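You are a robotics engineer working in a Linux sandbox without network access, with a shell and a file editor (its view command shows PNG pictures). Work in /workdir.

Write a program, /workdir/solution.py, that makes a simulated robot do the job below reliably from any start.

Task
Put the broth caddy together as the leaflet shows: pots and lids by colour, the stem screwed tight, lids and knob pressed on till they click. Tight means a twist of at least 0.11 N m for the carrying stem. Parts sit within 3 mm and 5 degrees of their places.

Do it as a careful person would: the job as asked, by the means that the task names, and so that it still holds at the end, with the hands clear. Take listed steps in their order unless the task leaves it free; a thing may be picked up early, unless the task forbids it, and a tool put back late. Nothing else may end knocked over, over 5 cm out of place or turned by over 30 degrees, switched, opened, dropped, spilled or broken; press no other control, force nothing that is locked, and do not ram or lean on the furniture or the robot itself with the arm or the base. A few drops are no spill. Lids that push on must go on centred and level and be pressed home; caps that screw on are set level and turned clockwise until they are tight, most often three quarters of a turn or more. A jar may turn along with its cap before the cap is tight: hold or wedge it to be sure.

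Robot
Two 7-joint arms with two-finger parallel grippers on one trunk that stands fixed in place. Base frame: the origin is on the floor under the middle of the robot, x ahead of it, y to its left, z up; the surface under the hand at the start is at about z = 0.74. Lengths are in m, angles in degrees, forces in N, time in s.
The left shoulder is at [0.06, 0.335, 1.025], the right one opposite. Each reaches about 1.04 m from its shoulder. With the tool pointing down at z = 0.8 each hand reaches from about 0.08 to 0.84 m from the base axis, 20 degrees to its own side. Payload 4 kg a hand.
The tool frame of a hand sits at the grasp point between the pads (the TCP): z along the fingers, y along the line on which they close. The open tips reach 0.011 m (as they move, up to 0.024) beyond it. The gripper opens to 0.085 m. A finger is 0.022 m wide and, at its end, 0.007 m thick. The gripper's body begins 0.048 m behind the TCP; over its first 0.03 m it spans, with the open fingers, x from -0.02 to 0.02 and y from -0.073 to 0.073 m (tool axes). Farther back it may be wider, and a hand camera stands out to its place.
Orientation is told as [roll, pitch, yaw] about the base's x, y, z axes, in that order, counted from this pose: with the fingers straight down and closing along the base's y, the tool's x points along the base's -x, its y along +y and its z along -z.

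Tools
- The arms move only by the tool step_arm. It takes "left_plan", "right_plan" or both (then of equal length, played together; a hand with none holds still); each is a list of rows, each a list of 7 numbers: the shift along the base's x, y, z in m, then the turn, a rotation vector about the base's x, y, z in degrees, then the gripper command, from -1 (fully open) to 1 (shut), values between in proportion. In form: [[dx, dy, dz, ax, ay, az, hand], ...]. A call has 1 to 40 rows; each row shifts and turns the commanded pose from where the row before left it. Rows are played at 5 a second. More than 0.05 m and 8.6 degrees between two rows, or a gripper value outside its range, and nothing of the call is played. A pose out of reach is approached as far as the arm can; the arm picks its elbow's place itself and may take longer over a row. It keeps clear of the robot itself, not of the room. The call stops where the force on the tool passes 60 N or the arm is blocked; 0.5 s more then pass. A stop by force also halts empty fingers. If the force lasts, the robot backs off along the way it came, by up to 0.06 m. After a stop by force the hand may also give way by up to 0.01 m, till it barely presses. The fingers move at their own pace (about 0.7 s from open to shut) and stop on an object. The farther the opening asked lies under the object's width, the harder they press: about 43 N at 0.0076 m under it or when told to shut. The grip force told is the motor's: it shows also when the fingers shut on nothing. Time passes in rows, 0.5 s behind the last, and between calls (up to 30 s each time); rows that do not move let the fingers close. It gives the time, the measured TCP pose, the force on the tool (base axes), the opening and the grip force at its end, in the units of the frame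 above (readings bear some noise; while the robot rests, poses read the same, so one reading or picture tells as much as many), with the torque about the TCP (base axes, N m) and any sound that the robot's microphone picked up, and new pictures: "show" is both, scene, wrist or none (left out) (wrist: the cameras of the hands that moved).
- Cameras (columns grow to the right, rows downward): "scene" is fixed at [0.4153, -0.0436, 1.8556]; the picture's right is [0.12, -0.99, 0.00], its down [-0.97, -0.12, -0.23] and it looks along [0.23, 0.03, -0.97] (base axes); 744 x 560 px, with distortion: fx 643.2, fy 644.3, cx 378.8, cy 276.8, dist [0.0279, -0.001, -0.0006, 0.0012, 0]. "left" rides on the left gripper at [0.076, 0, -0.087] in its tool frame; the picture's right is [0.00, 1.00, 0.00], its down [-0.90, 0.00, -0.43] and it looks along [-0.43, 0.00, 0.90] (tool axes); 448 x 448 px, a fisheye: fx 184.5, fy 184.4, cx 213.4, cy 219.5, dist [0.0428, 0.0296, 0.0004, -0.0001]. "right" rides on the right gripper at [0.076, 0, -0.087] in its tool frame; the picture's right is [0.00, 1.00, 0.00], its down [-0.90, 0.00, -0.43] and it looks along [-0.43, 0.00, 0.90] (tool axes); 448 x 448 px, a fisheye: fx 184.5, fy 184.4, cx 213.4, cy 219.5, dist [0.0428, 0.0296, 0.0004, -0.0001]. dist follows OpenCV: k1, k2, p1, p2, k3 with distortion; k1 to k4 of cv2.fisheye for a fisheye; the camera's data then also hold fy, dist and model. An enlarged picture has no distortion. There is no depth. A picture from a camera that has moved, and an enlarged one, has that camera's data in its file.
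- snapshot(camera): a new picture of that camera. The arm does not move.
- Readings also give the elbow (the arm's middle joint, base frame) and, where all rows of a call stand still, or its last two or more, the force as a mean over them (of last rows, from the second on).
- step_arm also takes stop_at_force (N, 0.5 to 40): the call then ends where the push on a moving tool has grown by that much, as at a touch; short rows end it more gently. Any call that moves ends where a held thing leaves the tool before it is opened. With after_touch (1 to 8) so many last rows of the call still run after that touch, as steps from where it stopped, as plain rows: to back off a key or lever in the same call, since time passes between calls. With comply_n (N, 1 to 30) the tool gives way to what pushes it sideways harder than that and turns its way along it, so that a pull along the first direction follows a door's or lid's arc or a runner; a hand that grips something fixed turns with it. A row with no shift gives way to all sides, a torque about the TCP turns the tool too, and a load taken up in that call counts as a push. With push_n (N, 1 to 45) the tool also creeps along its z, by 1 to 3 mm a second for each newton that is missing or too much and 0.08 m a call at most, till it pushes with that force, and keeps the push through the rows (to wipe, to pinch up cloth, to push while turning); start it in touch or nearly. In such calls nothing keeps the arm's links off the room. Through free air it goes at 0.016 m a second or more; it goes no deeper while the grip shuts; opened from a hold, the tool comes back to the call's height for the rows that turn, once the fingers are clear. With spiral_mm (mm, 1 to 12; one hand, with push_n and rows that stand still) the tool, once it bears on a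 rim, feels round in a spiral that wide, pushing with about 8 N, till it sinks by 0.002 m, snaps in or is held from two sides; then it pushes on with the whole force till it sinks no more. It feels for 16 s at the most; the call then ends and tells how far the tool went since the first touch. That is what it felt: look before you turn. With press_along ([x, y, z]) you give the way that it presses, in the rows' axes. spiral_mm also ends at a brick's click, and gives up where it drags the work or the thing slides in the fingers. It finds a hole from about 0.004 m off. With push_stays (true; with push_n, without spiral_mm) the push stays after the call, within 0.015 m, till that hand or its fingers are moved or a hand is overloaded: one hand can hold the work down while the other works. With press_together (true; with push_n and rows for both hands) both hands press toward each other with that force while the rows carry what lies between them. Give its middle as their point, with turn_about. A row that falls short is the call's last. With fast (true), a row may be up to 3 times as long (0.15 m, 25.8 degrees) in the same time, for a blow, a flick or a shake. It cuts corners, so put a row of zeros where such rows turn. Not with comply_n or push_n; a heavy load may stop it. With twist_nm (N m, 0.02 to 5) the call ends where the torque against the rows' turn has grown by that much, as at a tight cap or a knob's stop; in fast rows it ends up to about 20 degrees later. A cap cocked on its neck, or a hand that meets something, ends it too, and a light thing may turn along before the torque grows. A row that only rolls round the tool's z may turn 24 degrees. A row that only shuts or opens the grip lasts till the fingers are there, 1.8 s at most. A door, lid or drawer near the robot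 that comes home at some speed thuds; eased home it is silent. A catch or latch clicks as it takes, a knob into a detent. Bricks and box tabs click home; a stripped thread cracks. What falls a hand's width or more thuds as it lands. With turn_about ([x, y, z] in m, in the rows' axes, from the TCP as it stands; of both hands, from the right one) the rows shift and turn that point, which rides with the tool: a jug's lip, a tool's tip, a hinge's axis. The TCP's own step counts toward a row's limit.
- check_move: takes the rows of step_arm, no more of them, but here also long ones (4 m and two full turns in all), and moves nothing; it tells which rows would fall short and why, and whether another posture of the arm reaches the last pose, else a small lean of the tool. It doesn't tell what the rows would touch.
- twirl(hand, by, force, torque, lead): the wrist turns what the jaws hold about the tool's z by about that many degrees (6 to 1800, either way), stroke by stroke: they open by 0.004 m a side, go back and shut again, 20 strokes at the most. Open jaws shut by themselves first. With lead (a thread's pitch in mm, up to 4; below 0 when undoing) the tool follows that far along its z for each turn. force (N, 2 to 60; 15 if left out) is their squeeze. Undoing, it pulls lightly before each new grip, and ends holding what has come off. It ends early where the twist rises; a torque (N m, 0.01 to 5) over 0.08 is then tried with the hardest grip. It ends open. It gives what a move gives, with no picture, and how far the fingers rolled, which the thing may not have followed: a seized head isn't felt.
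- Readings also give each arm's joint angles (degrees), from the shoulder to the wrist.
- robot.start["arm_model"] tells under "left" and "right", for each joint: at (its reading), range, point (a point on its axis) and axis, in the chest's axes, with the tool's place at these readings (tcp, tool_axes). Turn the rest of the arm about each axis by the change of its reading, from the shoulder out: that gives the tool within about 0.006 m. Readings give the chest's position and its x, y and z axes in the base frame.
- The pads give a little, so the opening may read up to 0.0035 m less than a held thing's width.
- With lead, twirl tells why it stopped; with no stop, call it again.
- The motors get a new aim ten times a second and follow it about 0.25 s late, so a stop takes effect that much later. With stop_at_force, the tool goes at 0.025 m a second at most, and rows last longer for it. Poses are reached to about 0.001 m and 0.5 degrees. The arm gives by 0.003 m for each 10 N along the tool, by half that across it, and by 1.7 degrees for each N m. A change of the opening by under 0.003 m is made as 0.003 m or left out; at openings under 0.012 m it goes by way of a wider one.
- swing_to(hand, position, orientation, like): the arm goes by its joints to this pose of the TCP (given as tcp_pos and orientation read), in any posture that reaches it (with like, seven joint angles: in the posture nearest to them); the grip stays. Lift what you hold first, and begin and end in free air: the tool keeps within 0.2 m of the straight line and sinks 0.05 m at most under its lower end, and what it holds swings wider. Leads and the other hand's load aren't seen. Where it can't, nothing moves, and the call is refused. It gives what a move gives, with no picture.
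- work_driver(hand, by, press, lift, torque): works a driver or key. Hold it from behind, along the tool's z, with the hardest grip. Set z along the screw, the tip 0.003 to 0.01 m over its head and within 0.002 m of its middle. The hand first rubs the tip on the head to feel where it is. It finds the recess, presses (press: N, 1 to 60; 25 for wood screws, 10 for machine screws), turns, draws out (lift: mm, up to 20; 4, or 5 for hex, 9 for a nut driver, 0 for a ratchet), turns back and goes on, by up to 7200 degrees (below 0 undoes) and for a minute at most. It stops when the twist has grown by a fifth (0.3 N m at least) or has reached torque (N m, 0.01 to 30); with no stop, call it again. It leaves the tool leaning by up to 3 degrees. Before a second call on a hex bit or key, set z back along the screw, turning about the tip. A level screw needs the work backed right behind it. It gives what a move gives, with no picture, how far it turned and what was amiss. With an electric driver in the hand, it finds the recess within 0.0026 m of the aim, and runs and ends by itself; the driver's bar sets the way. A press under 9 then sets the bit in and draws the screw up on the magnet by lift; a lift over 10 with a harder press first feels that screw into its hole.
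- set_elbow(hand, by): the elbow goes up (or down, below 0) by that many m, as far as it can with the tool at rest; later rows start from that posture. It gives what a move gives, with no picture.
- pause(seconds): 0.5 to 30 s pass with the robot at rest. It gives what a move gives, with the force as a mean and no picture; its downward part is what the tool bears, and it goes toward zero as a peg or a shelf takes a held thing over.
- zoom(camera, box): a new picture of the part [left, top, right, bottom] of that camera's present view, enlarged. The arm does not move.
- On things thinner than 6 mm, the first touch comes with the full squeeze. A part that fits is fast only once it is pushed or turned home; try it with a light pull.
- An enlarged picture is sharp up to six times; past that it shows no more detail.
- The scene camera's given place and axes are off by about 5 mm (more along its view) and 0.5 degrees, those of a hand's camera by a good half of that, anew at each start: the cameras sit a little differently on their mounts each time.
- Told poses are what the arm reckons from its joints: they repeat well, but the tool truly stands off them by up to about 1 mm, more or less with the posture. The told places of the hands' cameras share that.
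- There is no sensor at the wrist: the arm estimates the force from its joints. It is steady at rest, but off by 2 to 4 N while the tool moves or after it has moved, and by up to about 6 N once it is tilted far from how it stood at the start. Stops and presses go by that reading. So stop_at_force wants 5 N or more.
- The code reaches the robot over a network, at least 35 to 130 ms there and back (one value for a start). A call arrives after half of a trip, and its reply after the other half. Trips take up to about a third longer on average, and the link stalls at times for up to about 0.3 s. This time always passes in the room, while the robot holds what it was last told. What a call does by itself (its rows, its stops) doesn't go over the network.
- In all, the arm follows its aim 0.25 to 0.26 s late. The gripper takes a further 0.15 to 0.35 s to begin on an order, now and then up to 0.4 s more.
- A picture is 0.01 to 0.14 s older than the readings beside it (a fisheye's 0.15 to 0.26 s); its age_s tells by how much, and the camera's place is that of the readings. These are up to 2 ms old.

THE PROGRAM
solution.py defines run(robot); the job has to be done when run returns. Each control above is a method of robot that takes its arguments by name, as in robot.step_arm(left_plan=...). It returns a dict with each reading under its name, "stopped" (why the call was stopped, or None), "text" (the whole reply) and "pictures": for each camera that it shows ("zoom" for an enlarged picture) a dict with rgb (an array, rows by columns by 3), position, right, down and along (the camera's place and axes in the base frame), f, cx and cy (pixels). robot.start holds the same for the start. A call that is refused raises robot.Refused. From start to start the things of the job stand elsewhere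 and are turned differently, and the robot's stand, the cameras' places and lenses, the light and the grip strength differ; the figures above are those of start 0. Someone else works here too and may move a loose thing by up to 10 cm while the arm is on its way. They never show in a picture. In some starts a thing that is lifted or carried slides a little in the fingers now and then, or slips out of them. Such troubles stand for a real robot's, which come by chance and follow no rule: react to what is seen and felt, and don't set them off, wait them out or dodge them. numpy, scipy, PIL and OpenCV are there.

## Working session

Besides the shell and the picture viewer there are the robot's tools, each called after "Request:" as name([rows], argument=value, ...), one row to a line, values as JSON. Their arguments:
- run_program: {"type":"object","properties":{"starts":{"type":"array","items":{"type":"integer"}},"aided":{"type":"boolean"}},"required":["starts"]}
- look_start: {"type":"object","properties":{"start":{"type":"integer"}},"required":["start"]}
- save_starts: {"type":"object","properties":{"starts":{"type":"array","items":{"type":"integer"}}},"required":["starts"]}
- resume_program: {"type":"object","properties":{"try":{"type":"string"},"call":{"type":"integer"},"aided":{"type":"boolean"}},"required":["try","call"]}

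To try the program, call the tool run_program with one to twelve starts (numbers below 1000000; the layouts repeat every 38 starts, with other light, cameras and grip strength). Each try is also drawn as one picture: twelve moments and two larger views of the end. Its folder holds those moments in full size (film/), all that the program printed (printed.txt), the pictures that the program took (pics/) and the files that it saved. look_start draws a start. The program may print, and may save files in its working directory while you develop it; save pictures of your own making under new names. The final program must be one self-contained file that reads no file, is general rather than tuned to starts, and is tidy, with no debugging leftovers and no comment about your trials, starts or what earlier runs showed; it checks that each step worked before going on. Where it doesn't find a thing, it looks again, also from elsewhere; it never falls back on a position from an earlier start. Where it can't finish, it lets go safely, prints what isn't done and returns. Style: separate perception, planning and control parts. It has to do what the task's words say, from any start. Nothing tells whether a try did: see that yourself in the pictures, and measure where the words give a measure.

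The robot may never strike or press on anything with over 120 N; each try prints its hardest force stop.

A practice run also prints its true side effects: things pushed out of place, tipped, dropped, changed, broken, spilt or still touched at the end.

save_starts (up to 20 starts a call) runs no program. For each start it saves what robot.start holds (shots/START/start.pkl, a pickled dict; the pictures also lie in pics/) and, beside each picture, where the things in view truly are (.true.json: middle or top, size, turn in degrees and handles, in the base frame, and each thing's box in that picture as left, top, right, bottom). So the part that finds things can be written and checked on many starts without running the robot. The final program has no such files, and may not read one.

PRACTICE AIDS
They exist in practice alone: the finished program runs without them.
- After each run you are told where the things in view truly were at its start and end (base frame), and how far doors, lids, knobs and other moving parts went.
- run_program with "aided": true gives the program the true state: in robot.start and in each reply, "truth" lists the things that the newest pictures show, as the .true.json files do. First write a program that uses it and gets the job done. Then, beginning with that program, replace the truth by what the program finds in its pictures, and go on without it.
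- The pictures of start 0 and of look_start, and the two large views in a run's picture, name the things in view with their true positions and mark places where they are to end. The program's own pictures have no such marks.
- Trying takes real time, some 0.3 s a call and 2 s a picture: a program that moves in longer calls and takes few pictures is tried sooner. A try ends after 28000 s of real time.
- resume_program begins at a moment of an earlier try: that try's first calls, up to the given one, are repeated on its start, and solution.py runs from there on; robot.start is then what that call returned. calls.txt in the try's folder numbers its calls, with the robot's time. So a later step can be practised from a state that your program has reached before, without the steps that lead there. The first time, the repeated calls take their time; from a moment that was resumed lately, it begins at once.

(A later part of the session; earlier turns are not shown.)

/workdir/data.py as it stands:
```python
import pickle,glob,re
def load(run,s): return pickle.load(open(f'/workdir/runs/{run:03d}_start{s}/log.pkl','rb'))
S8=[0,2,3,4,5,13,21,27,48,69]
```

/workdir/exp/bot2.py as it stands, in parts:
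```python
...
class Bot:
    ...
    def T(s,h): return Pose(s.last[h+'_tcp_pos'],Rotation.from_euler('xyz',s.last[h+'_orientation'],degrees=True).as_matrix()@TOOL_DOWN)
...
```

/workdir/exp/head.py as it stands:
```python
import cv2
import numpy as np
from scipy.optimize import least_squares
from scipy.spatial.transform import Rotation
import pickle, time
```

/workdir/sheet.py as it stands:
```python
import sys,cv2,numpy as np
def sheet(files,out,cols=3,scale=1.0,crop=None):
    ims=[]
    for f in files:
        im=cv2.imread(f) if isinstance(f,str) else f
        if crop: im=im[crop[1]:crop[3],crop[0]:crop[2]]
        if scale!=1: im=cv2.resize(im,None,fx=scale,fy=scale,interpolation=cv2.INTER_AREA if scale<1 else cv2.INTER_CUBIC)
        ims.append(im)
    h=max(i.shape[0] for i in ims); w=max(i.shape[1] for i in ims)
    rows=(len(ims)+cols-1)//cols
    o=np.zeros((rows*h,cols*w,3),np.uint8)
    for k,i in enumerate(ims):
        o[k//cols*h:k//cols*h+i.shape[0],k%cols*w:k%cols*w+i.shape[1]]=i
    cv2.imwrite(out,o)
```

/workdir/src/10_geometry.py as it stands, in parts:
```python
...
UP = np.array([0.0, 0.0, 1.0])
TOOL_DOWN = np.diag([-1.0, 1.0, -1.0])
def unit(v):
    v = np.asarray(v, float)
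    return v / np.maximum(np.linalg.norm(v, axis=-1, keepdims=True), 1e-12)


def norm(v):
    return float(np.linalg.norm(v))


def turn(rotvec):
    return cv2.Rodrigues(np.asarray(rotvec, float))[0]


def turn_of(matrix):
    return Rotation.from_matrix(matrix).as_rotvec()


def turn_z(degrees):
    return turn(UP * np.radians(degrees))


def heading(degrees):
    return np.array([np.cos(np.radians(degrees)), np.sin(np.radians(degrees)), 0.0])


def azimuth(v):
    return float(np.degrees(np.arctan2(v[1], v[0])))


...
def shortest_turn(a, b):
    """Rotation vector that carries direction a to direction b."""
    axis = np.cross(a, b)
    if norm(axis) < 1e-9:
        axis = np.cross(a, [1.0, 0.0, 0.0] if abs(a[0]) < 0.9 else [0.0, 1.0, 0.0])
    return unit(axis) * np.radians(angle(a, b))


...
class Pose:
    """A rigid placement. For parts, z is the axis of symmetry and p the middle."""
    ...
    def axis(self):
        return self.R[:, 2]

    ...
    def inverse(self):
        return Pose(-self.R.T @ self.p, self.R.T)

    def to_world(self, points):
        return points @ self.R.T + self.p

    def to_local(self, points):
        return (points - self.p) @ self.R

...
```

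View /tmp/a.png

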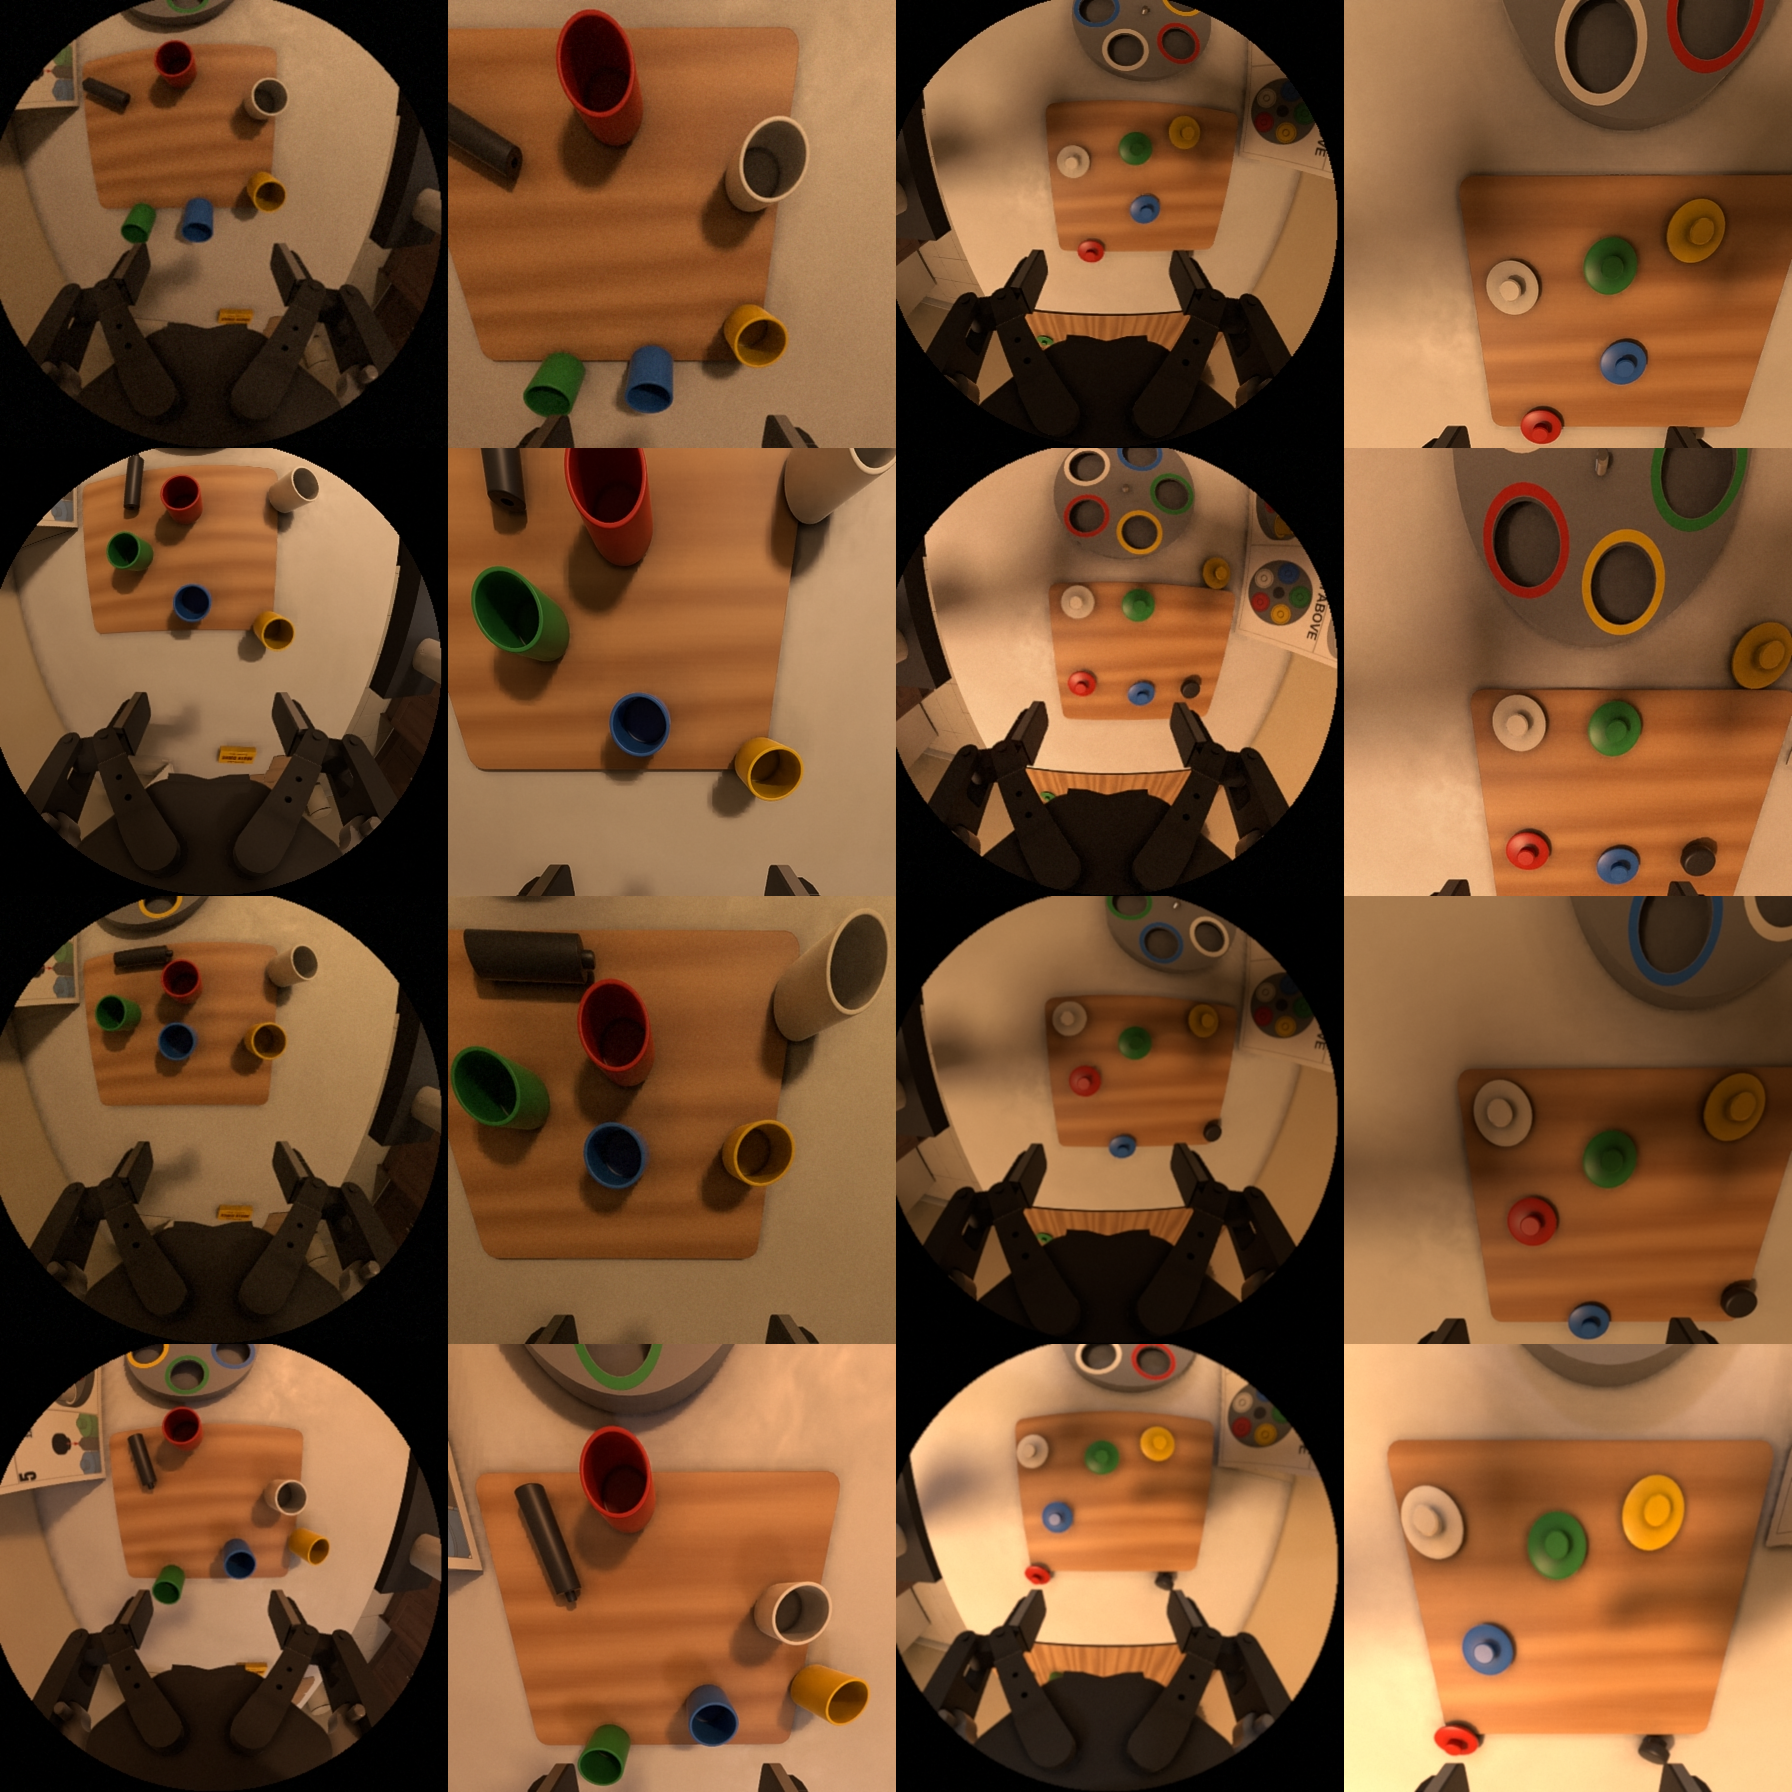

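```bash
cd /workdir; cat > src/20_shapes.py <<'E'
# ======================================================================================
# Models of the parts and of the hand
# ======================================================================================


class Outline:
    """Points on edges that a camera should see, with the edge's direction and a weight."""

    def __init__(self, points, tangents, weights):
        self.points, self.tangents, self.weights = points, tangents, weights

    def __getitem__(self, keep):
        return Outline(self.points[keep], self.tangents[keep], self.weights[keep])

    def __len__(self):
        return len(self.points)

    @staticmethod
    def join(pieces):
        return Outline(*(np.concatenate(column) for column in zip(*pieces)))


def ring_directions(radius, spacing):
    count = max(8, int(2 * np.pi * radius / spacing))
    a = np.arange(count) * 2 * np.pi / count
    zero = np.zeros(count)
    return np.c_[np.cos(a), np.sin(a), zero], np.c_[-np.sin(a), np.cos(a), zero]


class Solid:
    """A solid of revolution, from a profile of (radius, height, rounding) in millimetres."""

    CELL = 0.00025

    def __init__(self, profile):
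        table = np.array(profile, float) / 1000
        self.height = table[:, 1].max()
        self.radius = table[:, 0].max()
        self.corners = table[:, :2] - [0, self.height / 2]
        self.rounding = table[:, 2]
        self.reach = float(np.linalg.norm(self.corners, axis=1).max())
        self.sides = np.diff(self.corners, axis=0)
        self.normals = unit(np.c_[self.sides[:, 1], -self.sides[:, 0]])
        shape = (int(self.height / self.CELL) + 1, int(self.radius / self.CELL) + 1)
        filled = np.zeros(shape, np.uint8)
        cv2.fillPoly(filled, [np.round(table[:, :2] / self.CELL).astype(np.int32)], 1)
        kernel = cv2.getStructuringElement(cv2.MORPH_ELLIPSE, (7, 7))
        padded = cv2.copyMakeBorder(filled, 3, 3, 0, 3, cv2.BORDER_CONSTANT, value=0)
        self.core = cv2.erode(padded, kernel)[3:-3, :-3] > 0

    def edges(self, eye, spacing):
        """Silhouettes (weight 1) and creases (less) as seen from `eye`, in the solid's frame."""
        pieces = []
        for j in range(1, len(self.corners) - 1):
            before, after = self.normals[j - 1], self.normals[j]
            convex = before[0] * after[1] - before[1] * after[0] > 0
            hub = self.corners[j] - self.rounding[j] * (before + after) / (1 + before @ after)
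            out, along = ring_directions(self.corners[j, 0], spacing)
            sight = np.c_[hub[0] - out @ eye, np.full(len(out), hub[1] - eye[2])]
            s0, s1 = sight @ before, sight @ after
            rim = (s0 * s1 < 0) & convex
            crease = (s0 < 0) & (s1 < 0) & (before @ after < 0.9)
            grazing = np.abs(s1)[:, None] * before + np.abs(s0)[:, None] * after
            spot = hub + self.rounding[j] * unit(np.where(rim[:, None], grazing, before + after))
            weights = np.where(rim, 1.0, np.where(crease, CREASE_WEIGHT, 0.0))
            pieces.append((out * spot[:, :1] + UP * spot[:, 1:], along, weights))
        for start, side, normal in zip(self.corners, self.sides, self.normals):
            if normal[0] < 0.3 or norm(side) < 0.003:
                continue
            cosine = (start - [0, eye[2]]) @ normal / (normal[0] * max(norm(eye[:2]), 1e-9))
            count = max(1, int(norm(side) / spacing))
            spots = start + side * ((np.arange(count) + 0.5) / count)[:, None]
            for sign in (-1, 1):
                out = heading(azimuth(eye) + sign * np.degrees(np.arccos(np.clip(cosine, -1, 1))))
                along = np.tile(unit(out * side[0] + UP * side[1]), (count, 1))
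                pieces.append((out * spots[:, :1] + UP * spots[:, 1:], along,
                               np.full(count, float(abs(cosine) < 1))))
        return Outline.join(pieces)

    def hides(self, eye, points):
        """Which of the points lie behind the solid as seen from `eye` (the solid's frame)."""
        toward = eye - points
        length = np.linalg.norm(toward, axis=1)
        toward = toward / length[:, None]
        middle = -np.sum(points * toward, axis=1)
        half = np.sqrt(np.maximum(self.reach ** 2 - np.sum(points ** 2, axis=1) + middle ** 2, 0))
        near, far = np.maximum(middle - half, 0.001), np.minimum(middle + half, length)
        hidden = np.zeros(len(points), bool)
        test = far > near
        steps = near[test, None] + (far - near)[test, None] * np.linspace(0, 1, 48)
        q = points[test, None] + steps[..., None] * toward[test, None]
        row = np.round((q[..., 2] + self.height / 2) / self.CELL).astype(int)
        column = np.round(np.hypot(q[..., 0], q[..., 1]) / self.CELL).astype(int)
        inside = (row >= 0) & (row < self.core.shape[0]) & (column < self.core.shape[1])
        hidden[test] = (inside & self.core[row * inside, column * inside]).any(axis=1)
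        return hidden

    def outline(self, eye, spacing):
        edges = self.edges(eye, spacing)
        edges = edges[edges.weights > 0]
        return edges[~self.hides(eye, edges.points)]

    def distance(self, points):
        """Signed distance from the cylinder that wraps the solid."""
        side = np.hypot(points[..., 0], points[..., 1]) - self.radius
        end = np.abs(points[..., 2]) - self.height / 2
        outside = np.hypot(np.maximum(side, 0), np.maximum(end, 0))
        return outside + np.minimum(np.maximum(side, end), 0)

    def depth_below_middle(self, axis):
        """How far the lowest point lies under the middle when the axis points this way."""
        across = np.hypot(axis[0], axis[1])
        return float(np.max(self.corners[:, 0] * across - self.corners[:, 1] * axis[2]))


class CaddyTop:
    """The flat top of the caddy: its origin is at the foot of the stud, x toward a ring."""

    radius = 0.102
    thickness = 0.026
    ring_circle = 0.066
    ring_outer = 0.033
    ring_inner = 0.0267

    def ring_middles(self):
        return np.array([self.ring_circle * heading(72 * k) for k in range(5)])

    def edges(self, eye, spacing):
        pieces = []
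        circles = [(np.zeros(3), self.radius, CREASE_WEIGHT)]
        for middle in self.ring_middles():
            circles += [(middle, self.ring_outer, 1.0), (middle, self.ring_inner, CREASE_WEIGHT)]
        for middle, radius, weight in circles:
            out, along = ring_directions(radius, spacing)
            pieces.append((middle + radius * out, along, np.full(len(out), weight)))
        return Outline.join(pieces)

    outline = edges


E
cat > geo0.py <<'E'
exec(open('/workdir/exp/head.py').read()); CREASE_WEIGHT=0.3
exec(open('/workdir/src/10_geometry.py').read()); exec(open('/workdir/src/20_shapes.py').read())
import json
from sheet import sheet
d='runs/003_start4/pics/'
def cam(n):
    j=json.load(open(d+n+'.json')); return j,cv2.imread(d+n+'.png')
def rect(n,c,w,h,res=12000):
    # view re-sampled on the vertical plane through c that faces the camera
    j,im=cam(n); o=np.array(j['position']); M=np.array([j['right'],j['down'],j['along']])
    c=np.array(c); f=unit((c-o)*[1,1,0]); r=np.cross(f,UP)
    u,v=np.meshgrid(np.arange(-w/2,w/2,1/res),np.arange(h/2,-h/2,-1/res))
    q=(c+u[...,None]*r+v[...,None]*UP-o)@M.T
    out=cv2.remap(im,(q[...,0]/q[...,2]*j['f']+j['cx']).astype('f4'),(q[...,1]/q[...,2]*j['f']+j['cy']).astype('f4'),cv2.INTER_CUBIC)
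    out=(255*(out/255.)**0.6).astype('u1')
    for k in range(0,out.shape[1],int(res*.005)): cv2.line(out,(k,0),(k,8),(255,255,255))
    for k in range(0,out.shape[0],int(res*.005)): cv2.line(out,(0,k),(8,k),(255,255,255))
    print(np.degrees(np.arcsin(unit(o-c)[2])))
    return out
sheet([rect('006_zoom',[.7,-.272,.76],.08,.06),rect('006_zoom',[.77,-.38,.76],.08,.06)],'/tmp/a.png',2)
E
python3 geo0.py
```

```text
15.541462341889755
13.982074779305993
```

View /tmp/a.png

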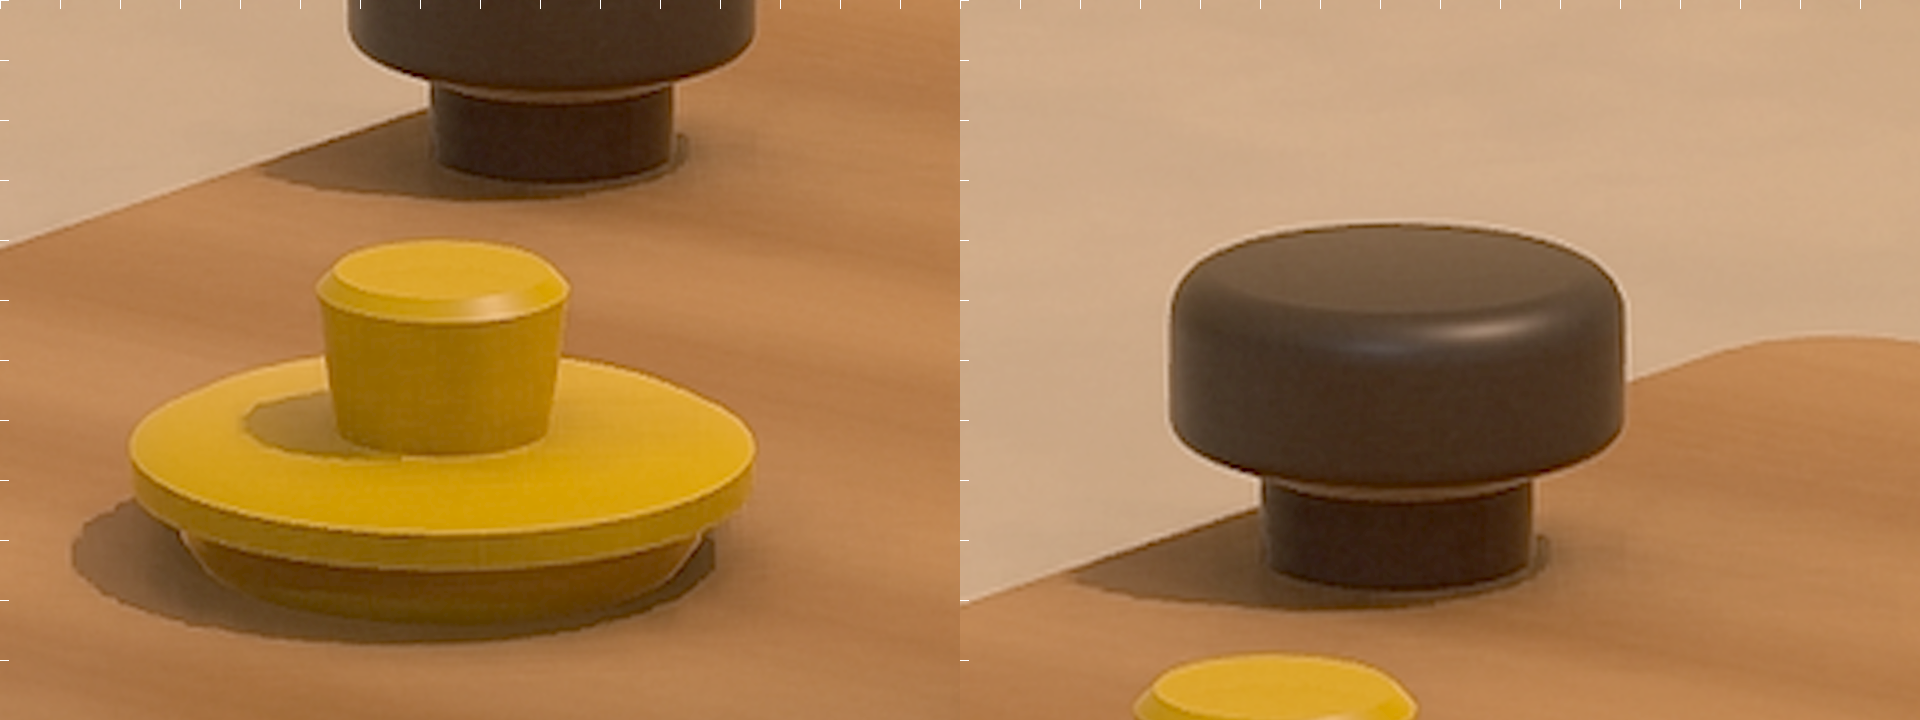

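```bash
cd /workdir; cat >> src/20_shapes.py <<'E'
CADDY = CaddyTop()
POT = Solid([(0, 0, 0), (25, 0, 1.5), (25, 58, 1.2), (22, 58, 1.2), (22, 4, 1.5), (0, 4, 0)])
LID = Solid([(0, 0, 0), (20, 0, 0), (21.8, 3.5, 0), (21.8, 6, 0), (26, 6, 0), (26, 9, 0),
             (9, 10.6, 0), (10.5, 22, 0), (9.25, 23.5, 0), (0, 23.5, 0)])
STEM = Solid([(0, 15, 0), (4.2, 15, 0), (4.2, 0, 0), (12.5, 0, 0.8), (12.5, 80, 0.8),
              (5.5, 80, 0), (5.5, 89, 0.8), (0, 89, 0)])
KNOB = Solid([(0, 10, 0), (5.7, 10, 0), (5.7, 0, 0), (11.2, 0, 0.5), (11.2, 10, 0), (19, 10, 2),
              (19, 24, 4), (0, 24, 0)])


def tip_reach(opening):
    """How far the finger tips stand beyond the TCP: they swing forward as they close."""
    return float(np.sqrt(0.0575 ** 2 - (opening / 2 - 0.0057) ** 2) - 0.033)


def hand_boxes(opening):
    """The hand as boxes (low corner, high corner) in the tool frame; fingers come first."""
    tip, half = tip_reach(opening), opening / 2
    finger = [((-0.011, half, tip - 0.038), (0.011, half + 0.008, tip)),
              ((-0.009, half, tip - 0.040), (0.009, half + 0.015, tip - 0.019)),
              ((-0.019, half + 0.001, tip - 0.075), (0.019, half + 0.031, tip - 0.036))]
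    mirrored = [((a[0], -b[1], a[2]), (b[0], -a[1], b[2])) for a, b in finger]
    span = max(half + 0.031, 0.062)
    body = [((-0.020, -span, -0.085), (0.020, span, -0.048)),
            ((-0.039, -0.045, -0.150), (0.039, 0.045, -0.078)),
            ((0.040, -0.019, -0.125), (0.100, 0.019, -0.070)),
            ((-0.047, -0.047, -0.350), (0.047, 0.047, -0.150)),
            ((0.040, -0.047, -0.200), (0.085, 0.047, -0.145))]
    return np.array(finger + mirrored + body)


E
cat > src/30_vision.py <<'E'
# ======================================================================================
# Perception: cameras, edges and model fits
# ======================================================================================


class Lens:
    """Maps between directions in a camera's frame and pixels."""

    def __init__(self, picture):
        self.f = np.array([picture["f"], picture.get("fy", picture["f"])], float)
        self.centre = np.array([picture["cx"], picture["cy"]], float)
        self.fisheye = picture.get("model") == "fisheye"
        self.k = np.array(picture["dist"], float) if "dist" in picture else np.zeros(4)

    def bend(self, t):
        k, s = self.k, t * t
        if self.fisheye:
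            return t * (1 + s * (k[0] + s * (k[1] + s * (k[2] + s * k[3]))))
        return t * (1 + s * (k[0] + s * k[1]))

    def pixels(self, q):
        across = np.maximum(np.hypot(q[..., 0], q[..., 1]), 1e-9)
        if self.fisheye:
            t = np.arctan2(across, q[..., 2])
        else:
            t = across / np.maximum(q[..., 2], 1e-3)
        return q[..., :2] * (self.bend(t) / across)[..., None] * self.f + self.centre

    def directions(self, pixels):
        flat = (pixels - self.centre) / self.f
        grid = np.linspace(0, 1.6 if self.fisheye else 4.0, 800)
        t = np.interp(np.linalg.norm(flat, axis=-1), self.bend(grid), grid)
        if not self.fisheye:
            t = np.arctan(t)
        return np.concatenate([unit(flat) * np.sin(t)[..., None], np.cos(t)[..., None]], axis=-1)


def told_camera(picture):
    return Pose(picture["position"], Rotation.from_matrix(
        np.array([picture["right"], picture["down"], picture["along"]]).T).as_matrix())


def sample(image, pixels):
    flat = np.asarray(pixels, np.float32).reshape(len(pixels), -1, 2)
    values = cv2.remap(image, flat[..., 0], flat[..., 1], cv2.INTER_LINEAR,
                       borderMode=cv2.BORDER_REPLICATE)
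    return values.reshape(pixels.shape[:-1] + image.shape[2:])


class View:
    """A picture, with the camera that took it and the hands that may stand in its way."""

    def __init__(self, picture, mount, hands, cast):
        self.rgb = np.asarray(picture["rgb"], np.float32)
        self.lens = Lens(picture)
        self.told = told_camera(picture)
        self.camera = self.told @ mount
        self.hands = hands
        self.cast = cast
        self.size = np.array(self.rgb.shape[1::-1])
        self.smooth = cv2.GaussianBlur(self.rgb, (0, 0), 0.9)
        self.tone = np.log(self.smooth + 25)

    def project(self, points):
        return self.lens.pixels(self.camera.to_local(points))

    def rays(self, pixels):
        return self.lens.directions(pixels) @ self.camera.R.T

    def on_level(self, pixels, z):
        """Where the rays through these pixels meet the level plane at height z."""
        rays = self.rays(pixels)
        return self.camera.p + rays * (z - self.camera.p[2]) / np.minimum(rays[..., 2:], -1e-3)

    def pixel_size(self, point):
        """Metres per pixel round this point."""
        sight = unit(point - self.camera.p)
        steps = turn(shortest_turn(UP, sight)).T[:2] * 0.001
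        return 0.001 / np.sqrt(abs(np.linalg.det(self.project(point + steps) - self.project(point))))

    def in_frame(self, points, margin=3):
        local = self.camera.to_local(points)
        pixels = self.lens.pixels(local)
        inside = np.all((pixels > margin) & (pixels < self.size - 1 - margin), axis=-1)
        return inside & (unit(local)[..., 2] > FIELD_COSINE)

    def behind_hands(self, points):
        hidden = np.zeros(len(points), bool)
        for tool, boxes in self.hands:
            eye = tool.to_local(self.camera.p)
            rays = tool.to_local(points) - eye
            rays = np.where(np.abs(rays) < 1e-9, 1e-9, rays)
            for low, high in boxes:
                a, b = (low - eye) / rays, (high - eye) / rays
                enter, leave = np.minimum(a, b).max(axis=1), np.maximum(a, b).min(axis=1)
                hidden |= (enter < leave) & (enter < 1) & (enter > 0)
        return hidden

    def sees(self, points, others=()):
        """Which points are in the frame and hidden neither by a hand nor by another part."""
        seen = self.in_frame(points) & ~self.behind_hands(points)
        for solid, pose in others:
            seen &= ~solid.hides(pose.to_local(self.camera.p), pose.to_local(points))
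        return seen

    def outline(self, shape, pose, others=(), pixels_apart=5):
        """The edges of a shape at this pose that can be seen, and the share they are of all."""
        spacing = np.clip(pixels_apart * self.pixel_size(pose.p), 0.0008, 0.004)
        local = shape.outline(pose.to_local(self.camera.p), spacing)
        edges = Outline(pose.to_world(local.points), local.tangents @ pose.R.T, local.weights)
        seen = self.sees(edges.points, others)
        return edges[seen], float(edges.weights[seen].sum() / max(edges.weights.sum(), 1e-9))

    def across(self, edges):
        """Pixels of the edge points and the unit directions across the edges there."""
        pixels = self.project(edges.points)
        along = unit(self.project(edges.points + 0.0002 * edges.tangents) - pixels)
        return pixels, np.c_[along[:, 1], -along[:, 0]]

    def seek_edges(self, pixels, normals, reach):
        """Looks across each expected edge; gives the offset of the best edge and its strength."""
        steps = np.arange(-np.ceil(reach) - 2, np.ceil(reach) + 3)
        lines = pixels[:, None] + steps[:, None] * normals[:, None]
        along = np.c_[-normals[:, 1], normals[:, 0]][:, None]
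        shifts = (-1.5, 0.0, 1.5)
        tone = sum(sample(self.tone, lines + s * along) for s in shifts) / 3
        light = sum(sample(self.smooth, lines + s * along) for s in shifts) / 3
        rise = np.linalg.norm(tone[:, 2:] - tone[:, :-2], axis=2)
        slope = np.linalg.norm(light[:, 2:] - light[:, :-2], axis=2)
        left, mid, right = slope[:, :-2], slope[:, 1:-1], slope[:, 2:]
        strength = rise[:, 1:-1] * ((mid >= left) & (mid > right))
        nearness = np.exp(-0.5 * (steps[2:-2] / reach) ** 2)
        best = np.argmax(strength / (strength + 0.25) * nearness, axis=1)
        left, mid, right, strength = (a[np.arange(len(best)), best] for a in (left, mid, right, strength))
        fine = np.clip(0.5 * (left - right) / np.minimum(left - 2 * mid + right, -1e-6), -0.5, 0.5)
        return steps[2:-2][best] + fine, strength


def nudged(pose, step):
    """The pose shifted by step[:3] and turned about its own middle by step[3:]."""
    return Pose(pose.p + step[:3], turn(step[3:]) @ pose.R)


def edge_trust(strength):
    return np.clip((strength - FAINT_EDGE) / (2 * FAINT_EDGE), 0, 1)


class Fit:
    """A fitted pose, with the share of its visible edges that the pictures bear out."""

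    def __init__(self, pose, support, visible, sharp=0.0):
        self.pose, self.support, self.visible, self.sharp = pose, support, visible, sharp


def fit_pose(shape, pose, views, reaches, others=(), prior=None):
    """Moves a shape until its edges lie on the edges in the pictures.

    `reaches` are the search distances of the passes in metres. `prior` maps a pose to
    residuals, in units of their uncertainty, that hold it to what is known otherwise.
    """
    damping = np.diag([1 / 0.01] * 3 + [1 / 0.3] * 3)
    probes = np.eye(6) * 1e-4
    for reach in reaches:
        rows, misses, weights = [], [], []
        for view in views:
            edges, _ = view.outline(shape, pose, others)
            if len(edges) < 6:
                continue
            pixels, normals = view.across(edges)
            span = float(np.clip(reach / view.pixel_size(pose.p), 1.5, 30))
            offsets, strength = view.seek_edges(pixels, normals, span)
            moved = [edges.points + d[:3] + np.cross(d[3:], edges.points - pose.p) for d in probes]
            slopes = np.sum((view.project(np.array(moved)) - pixels) * normals, axis=2).T / 1e-4
            scale = max(0.3 * span, 0.5)
            rows.append(slopes / scale)
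            misses.append(offsets / scale)
            weights.append(edges.weights * edge_trust(strength) * 0.1)
        if not rows:
            break
        rows, misses, weights = (np.concatenate(a) for a in (rows, misses, weights))
        base, pull = damping @ damping, np.zeros(6)
        if prior is not None:
            now = prior(pose)
            slopes = np.array([prior(nudged(pose, d)) - now for d in probes]).T / 1e-4
            base, pull = base + slopes.T @ slopes, -slopes.T @ now
        step = np.zeros(6)
        for softness in (3.0, 1.5, 1.0, 1.0):
            w = weights / (1 + ((misses - rows @ step) / softness) ** 2) ** 2
            step = np.linalg.solve(base + rows.T @ (rows * w[:, None]), pull + rows.T @ (w * misses))
        pose = nudged(pose, step)
    return judge_pose(shape, pose, views, others)


def judge_pose(shape, pose, views, others=()):
    borne, close, total, visible = 0.0, 0.0, 1e-9, 0.0
    for view in views:
        edges, share = view.outline(shape, pose, others)
        if len(edges) < 6:
            continue
        offsets, strength = view.seek_edges(*view.across(edges), 2.0)
        slack = max(1.0, 0.0004 / view.pixel_size(pose.p))
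        trust = edges.weights * edge_trust(strength)
        borne += np.sum(trust * np.exp(-0.5 * (offsets / slack) ** 2))
        close += np.sum(trust * np.exp(-0.5 * (offsets / (0.4 * slack)) ** 2))
        total += edges.weights.sum()
        visible = max(visible, share)
    return Fit(pose, borne / total, visible, close / total)


E
cat > src/00_head.py <<'E'
import cv2
import numpy as np
from scipy.optimize import least_squares
from scipy.spatial.transform import Rotation

TABLE_Z = 0.74
CREASE_WEIGHT = 0.3
FAINT_EDGE = 0.02
FIELD_COSINE = np.cos(np.radians(63))

E
cat > lib.py <<'E'
import glob,pickle,time,sys
_src=''.join(open(f).read() for f in sorted(glob.glob('/workdir/src/*.py')))
open('/tmp/_lib.py','w').write(_src)
exec(compile(_src,'/tmp/_lib.py','exec'))
from data import *
from sheet import sheet
np.set_printoptions(precision=4,suppress=True,linewidth=170)
def tool_of(st,h): return Pose(st[h+'_tcp_pos'],Rotation.from_euler('xyz',st[h+'_orientation'],degrees=True).as_matrix()@TOOL_DOWN)
def mkview(e,mount=None,cast=None):
    st=e['state']
    return View(e['pic'],mount or Pose([0,0,0]),[(tool_of(st,h),hand_boxes(st[h+'_width'])) for h in('left','right')],np.ones(3) if cast is None else cast)
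def draw(v,items,scale=1,others=(),gamma=0.8):
    im=(255*(v.rgb[...,::-1]/255)**gamma).astype('u1').copy()
    im=cv2.resize(im,None,fx=scale,fy=scale,interpolation=cv2.INTER_CUBIC)
    for shape,pose in items:
        e,_=v.outline(shape,pose,others)
        if not len(e): continue
        for p,w in zip((v.project(e.points)+.5)*scale-.5,e.weights):
            x,y=np.round(p).astype(int); im[y:y+2,x:x+2]=(255,255,0) if w==1 else (255,0,255)
    return im
E
cat > geo1.py <<'E'
from lib import *
# caddy geometry + per-view pose
obs=[]
for s in S8:
    D=load(8,s)['log']; T=D[-1]['truth']; c=T['broth caddy']
    for e in D:
        if e['name']!='caddy': continue
        v=mkview(e); P=Pose([*c['centre'][:2],0.766],turn_z(c['yaw']+90))
        f=fit_pose(CADDY,P,[v],[.004,.003,.002,.001,.0005,.0005])
        obs.append((s,e['cam'],v,f.pose))
        if s in(0,69): print(s,e['cam'],(f.pose.p-P.p)*1e3,np.degrees(turn_of(f.pose.R@P.R.T)),round(f.support,2),round(f.sharp,2),round(f.visible,2))
sheet([draw(o[2],[(CADDY,o[3])],2) for o in (obs[0],obs[-1])],'/tmp/a.png',2)
E
python3 geo1.py
```

```text
0 left [-0.167  -2.8737 -3.4793] [-0.2087  0.3221  0.1371] 0.53 0.29 1.0
0 left [ 0.3646 -2.914  -3.2005] [-0.5913  0.0519 -0.0644] 0.53 0.29 1.0
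0 left [ 1.8204  0.5459 -2.9743] [-0.1173 -0.7035 -0.0918] 0.53 0.27 1.0
0 right [-0.5082  0.0368  2.4992] [ 0.539  -0.0034 -0.0505] 0.53 0.28 1.0
0 right [-1.7726  0.4045  2.3154] [ 0.247  -0.3456  0.0457] 0.54 0.29 1.0
0 right [-1.8834  1.6394  2.1057] [ 0.0663 -0.3222 -0.0034] 0.53 0.28 1.0
69 left [ 4.2611  0.5442 -7.3296] [-0.7298 -0.3933  0.0732] 0.53 0.29 1.0
69 left [ 0.7334  3.9278 -6.867 ] [ 0.5563 -1.5492 -0.1307] 0.53 0.31 1.0
69 left [-3.3155  1.3064 -7.4457] [ 0.3271 -0.296   0.0721] 0.53 0.29 1.0
69 right [-0.8736 -1.3188 -0.2634] [ 0.6367  0.2344 -0.0953] 0.51 0.28 1.0
69 right [-0.3305  2.5806 -0.9068] [ 0.3681 -0.146   0.0567] 0.51 0.28 1.0
69 right [ 3.0283  1.6818 -0.0984] [ 0.14   -0.8439 -0.0083] 0.52 0.27 1.0
```

View /tmp/a.png

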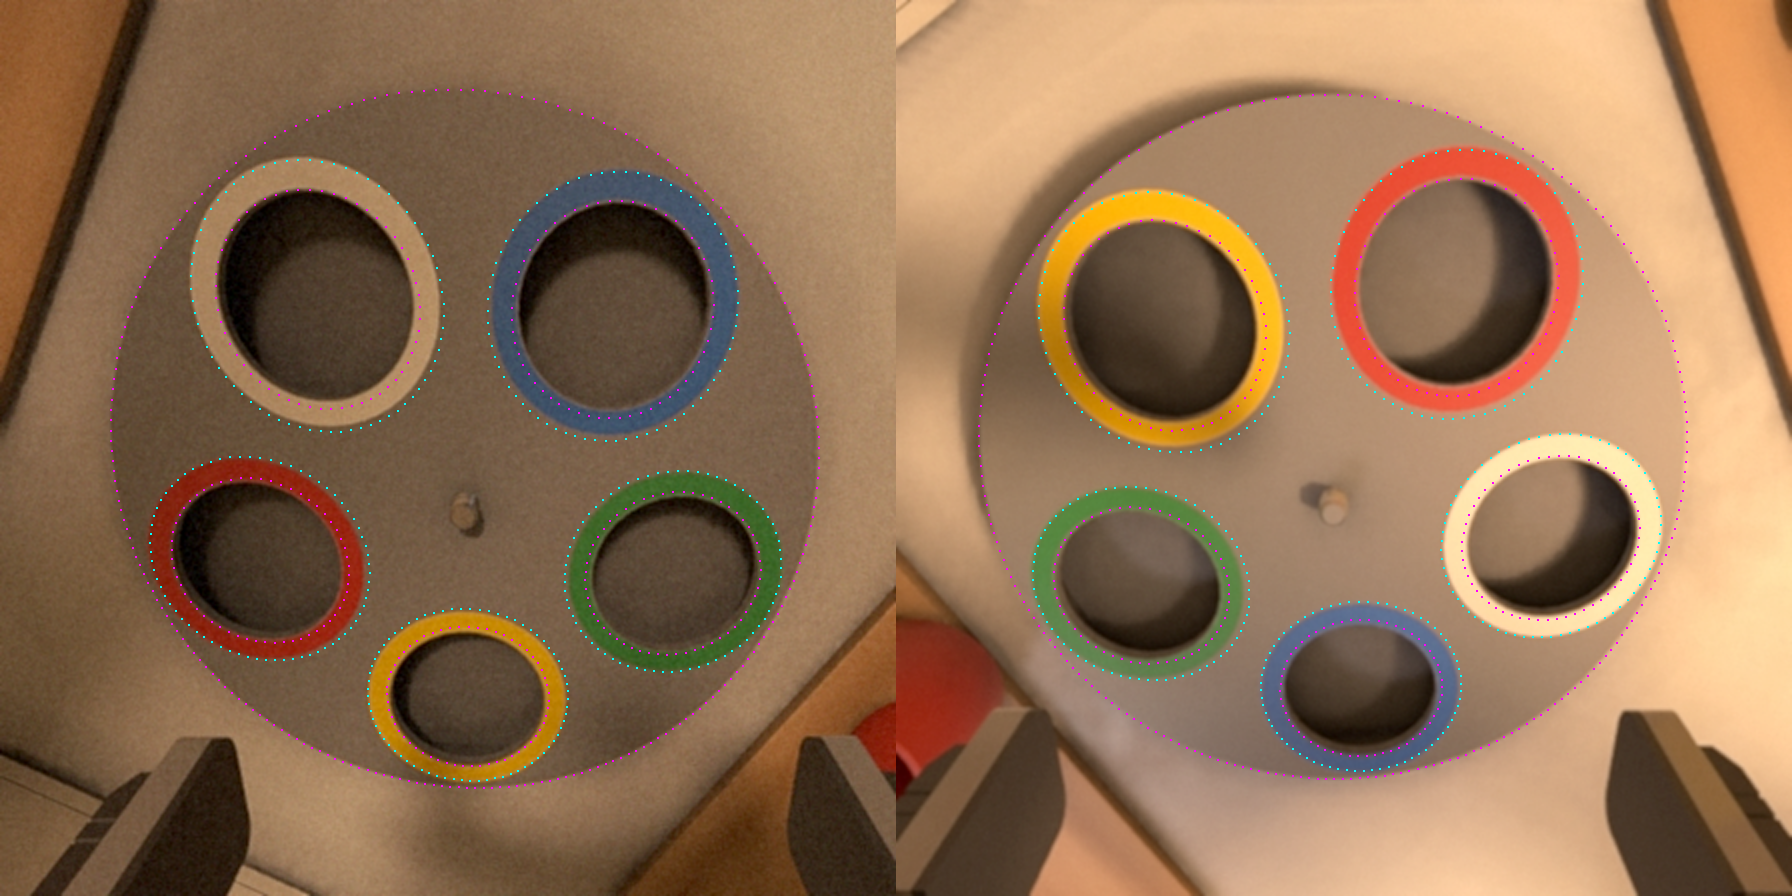

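```bash
cd /workdir; cat > geofit.py <<'E'
from lib import *
def shape_step(make,th,groups,reach=0.0008,prior=None):
    """groups: list of [views,pose,others,priorfn]; one Gauss-Newton step on the shape, poses eliminated."""
    S=make(th); Ss=[make(th+d) for d in np.eye(len(th))*0.02]
    H=np.eye(len(th))*1.0; g=np.zeros(len(th)); res=[]
    for G in groups:
        views,pose=G[0],G[1]
        G[1]=pose=fit_pose(S,pose,views,[reach,reach/2,reach/2],prior=G[2] if len(G)>2 else None).pose
        A=[];B=[];R=[];W=[]
        for v in views:
            eye=pose.to_local(v.camera.p); sp=0.00113
            e=S.edges(eye,sp); keep=e.weights>0
            if hasattr(S,'hides'): keep&=~S.hides(eye,e.points)
            keep&=v.sees(pose.to_world(e.points))
            E=Outline(pose.to_world(e.points),e.tangents@pose.R.T,e.weights)[keep]
            px,n=v.across(E); off,st=v.seek_edges(px,n,max(1.5,reach/v.pixel_size(pose.p)))
            cols=[]
            from scipy.spatial import cKDTree
            for S2 in Ss:
                e2=S2.edges(eye,sp/6); e2=e2[e2.weights>0]
                j=cKDTree(e2.points).query(e.points[keep])[1]
                q=e2.points[j]; t=e2.tangents[j]; q=q+t*np.sum((e.points[keep]-q)*t,1)[:,None]
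                cols.append(np.sum((v.project(pose.to_world(q))-px)*n,1))
            e2=S.edges(eye,sp/6); e2=e2[e2.weights>0]; j=cKDTree(e2.points).query(e.points[keep])[1]
            q=e2.points[j]; t=e2.tangents[j]; q=q+t*np.sum((e.points[keep]-q)*t,1)[:,None]
            z=np.sum((v.project(pose.to_world(q))-px)*n,1)
            a=(np.array(cols).T-z[:,None])/0.02; a[np.abs(a)>3e-3/v.pixel_size(pose.p)]=0
            A.append(a)
            B.append(np.array([np.sum((v.project(E.points+d[:3]+np.cross(d[3:],E.points-pose.p))-px)*n,1) for d in np.eye(6)*1e-4]).T/1e-4)
            R.append(off); W.append(E.weights*edge_trust(st)/(1+(off/1.0)**2)**2*0.4)
        A,B,R,W=map(np.concatenate,(A,B,R,W)); res.append(np.sqrt(np.sum(W*R*R)/W.sum()))
        BB=B.T@(B*W[:,None])+np.eye(6); gb=B.T@(W*R)
        if len(G)>2:
            now=G[2](pose); J=np.array([G[2](nudged(pose,d))-now for d in np.eye(6)*1e-4]).T/1e-4; BB=BB+J.T@J; gb=gb-J.T@now
        Bi=np.linalg.inv(BB); AB=A.T@(B*W[:,None])
        H+=A.T@(A*W[:,None])-AB@Bi@AB.T; g+=A.T@(W*R)-AB@Bi@gb
    d=np.linalg.solve(H,g)
    return th+np.clip(d,-1,1),np.mean(res),np.sqrt(np.diag(np.linalg.inv(H)))
E
cat > geo1.py <<'E'
from geofit import *
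def make(th):
    c=CaddyTop(); c.ring_circle,c.ring_outer,c.ring_inner=th/1e3; return c
th=np.array([67,32.3,26.]); G=[]; tags=[]
for s in S8:
    D=load(8,s)['log']; T=D[-1]['truth']; c=T['broth caddy']
    for e in D:
        if e['name']!='caddy': continue
        v=mkview(e); P=Pose([*c['centre'][:2],0.766],turn_z(c['yaw']+90))
        G.append([[v],fit_pose(make(th),P,[v],[.004,.003,.002,.001]).pose]); tags.append((s,e['cam'],P))
for i in range(3):
    th,r,sd=shape_step(make,th,G); print(th,r,sd)
dz=[]
for g,(s,h,P) in zip(G,tags):
    f=judge_pose(make(th),g[1],g[0]); dz.append((g[1].p-P.p)[2]*1e3)
    if s in(0,69): print(s,h,(f.pose.p-P.p)*1e3,np.degrees(turn_of(f.pose.R@P.R.T)),round(f.support,2),round(f.sharp,2))
print(np.mean(dz),np.std(dz))
E
python3 geo1.py
```

```text
[67.0921 32.4905 25.6804] 0.37383313355261777 [0.0097 0.0058 0.0154]
[67.1005 32.5155 25.5424] 0.23146438948325004 [0.0084 0.0052 0.0109]
[67.1009 32.5201 25.4915] 0.2150139208256243 [0.0083 0.0052 0.0102]
0 left [-0.2116 -2.9185 -3.909 ] [-0.1455  0.073   0.0991] 0.97 0.9
0 left [ 0.5039 -3.0637 -3.4734] [-0.3553  0.1911 -0.0127] 0.97 0.89
0 left [ 2.1937  0.7954 -3.6028] [-0.2131 -0.0057 -0.067 ] 0.96 0.87
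0 right [-0.5014  0.0137  2.1014] [ 0.3377 -0.1926 -0.0868] 0.96 0.9
0 right [-1.7715  0.5011  1.9039] [-0.0389 -0.2567  0.0648] 0.97 0.91
0 right [-1.7069  1.7626  1.6569] [-0.1939  0.028   0.0584] 0.97 0.9
69 left [ 4.6936  0.2161 -7.7307] [-0.1853 -0.0151  0.1836] 0.97 0.92
69 left [ 1.591   4.6804 -7.782 ] [ 0.0462 -0.1126  0.1472] 0.95 0.88
69 left [-3.2456  1.4861 -8.0821] [0.08   0.0465 0.07  ] 0.97 0.91
69 right [-0.8796 -1.2452 -0.7228] [ 0.2385  0.1397 -0.1288] 0.95 0.85
69 right [-0.3662  2.6682 -1.2586] [ 0.158  -0.1178  0.0927] 0.96 0.87
69 right [ 3.4015  1.9638 -0.9856] [ 0.0192 -0.0419  0.0591] 0.94 0.82
-0.9988602851864813 2.7679419708168234
```

```bash
cd /workdir; sed -i 's/    radius = 0.102/    radius = 0.1019/; s/ring_circle = 0.066/ring_circle = 0.067/; s/ring_outer = 0.033/ring_outer = 0.0325/; s/ring_inner = 0.0267/ring_inner = 0.0255/' src/20_shapes.py
cat >> src/30_vision.py <<'E'
def solve_mount(sightings):
    """How a hand camera really sits, from pairs (told camera, caddy in the camera's frame)."""
    first = sightings[0][0] @ sightings[0][1]

    def unpack(x):
        return Pose(x[:3], turn(x[3:6])), Pose([x[6], x[7], CADDY_TOP_Z], turn(UP * x[8]))

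    def misses(x):
        mount, caddy = unpack(x)
        out = [x[:3] / 0.003, x[3:6] / np.radians(0.3)]
        for told, seen in sightings:
            found = told @ mount @ seen
            out += [(found.p - caddy.p) / 0.0003, turn_of(found.R @ caddy.R.T) / np.radians(0.1)]
        return np.concatenate(out)

    guess = np.r_[np.zeros(6), first.p[:2], np.radians(azimuth(first.R[:, 0]))]
    solution = least_squares(misses, guess, x_scale=0.001)
    return *unpack(solution.x), float(np.abs(solution.fun[6:]).max())


E
cat >> src/00_head.py <<'E'
CADDY_TOP_Z = TABLE_Z + 0.026

E
cat > cal.py <<'E'
from lib import *
M={}
for s in S8:
    D=load(8,s)['log']; T=D[-1]['truth']; c=T['broth caddy']
    for h in ('left','right'):
        S=[]
        for e in D:
            if e['name']!='caddy' or e['cam']!=h: continue
            v=mkview(e); P=Pose([*c['centre'][:2],0.766],turn_z(c['yaw']+90))
            f=fit_pose(CADDY,P,[v],[.005,.004,.002,.001,.0005,.0005]); S.append((v.told,v.camera.inverse()@f.pose))
        m,cad,worst=solve_mount(S); M[s,h]=(m.p,m.R)
        print(s,h,m.p*1e3,np.degrees(turn_of(m.R)),(cad.p-P.p)[:2]*1e3,round(worst,1))
pickle.dump(M,open('mounts.pkl','wb'))
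E
python3 cal.py
```

```text
0 left [ 2.5215  2.1273 -2.4859] [-0.2166 -0.0656  0.0382] [-0.5806 -0.2767] 1.7
0 right [ 1.3916 -1.8158  1.5546] [-0.044  -0.2243 -0.1333] [-1.053   0.9395] 1.1
2 left [-1.6506  2.3765  0.0419] [ 0.0441 -0.0858 -0.0171] [ 1.2532 -0.7291] 1.8
2 right [-2.7148  3.6241 -1.8003] [1.1828 0.2263 0.274 ] [-1.7325 -0.3328] 25.2
3 left [ 2.3628  0.5486 -1.7301] [ 0.2949 -0.0553 -0.0557] [0.9045 1.412 ] 1.7
3 right [-7.9009 -0.0469  0.4508] [-0.2527  1.8009  0.9853] [-2.0874 -0.0377] 24.2
4 left [-1.0261  5.2696 -3.2025] [ 0.0676 -0.0822 -0.0244] [-0.2097  0.2424] 1.7
4 right [-0.5045 -1.7338  1.3628] [ 0.1937 -0.0802 -0.036 ] [-1.3001  0.7478] 1.4
5 left [ 1.669   2.4265 -0.3499] [ 0.01   -0.1307 -0.0418] [-0.1138 -0.1166] 1.8
5 right [2.6613 1.8616 1.3187] [ 0.8944 -0.5014 -0.2362] [-0.0749 -0.4139] 14.4
13 left [-3.3967  0.7373  1.3036] [0.1634 0.1966 0.141 ] [0.1774 0.8215] 1.1
13 right [ 1.7522 -0.4395  1.8353] [-0.0762  0.0792  0.0107] [0.3272 0.8649] 1.4
21 left [ 0.5028  0.1467 -0.8982] [-0.0031 -0.1021 -0.0494] [ 0.1413 -0.0935] 2.5
21 right [ 0.0945 -1.6383 -0.495 ] [0.1934 0.0185 0.0056] [ 0.21   -1.7959] 1.7
27 left [ 0.8428 -0.7139 -0.3444] [ 0.1285 -0.0429 -0.0328] [ 0.1591 -0.8657] 0.9
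27 right [0.6393 2.8263 0.4801] [-0.3032 -0.1578 -0.0798] [ 0.0125 -1.3403] 0.9
48 left [-0.872   2.6129 -2.8197] [0.1602 0.3091 0.1692] [0.1585 0.2898] 0.8
48 right [0.6692 0.3509 3.4276] [0.0343 0.0916 0.0238] [-1.2781  0.4119] 1.5
69 left [ 2.0188  0.4774 -8.1373] [-0.0258  0.1228  0.0305] [0.7898 0.8457] 0.8
69 right [ 2.5726  0.7902 -0.2293] [-0.1422 -0.0179 -0.0452] [1.2559 0.3979] 1.4
```

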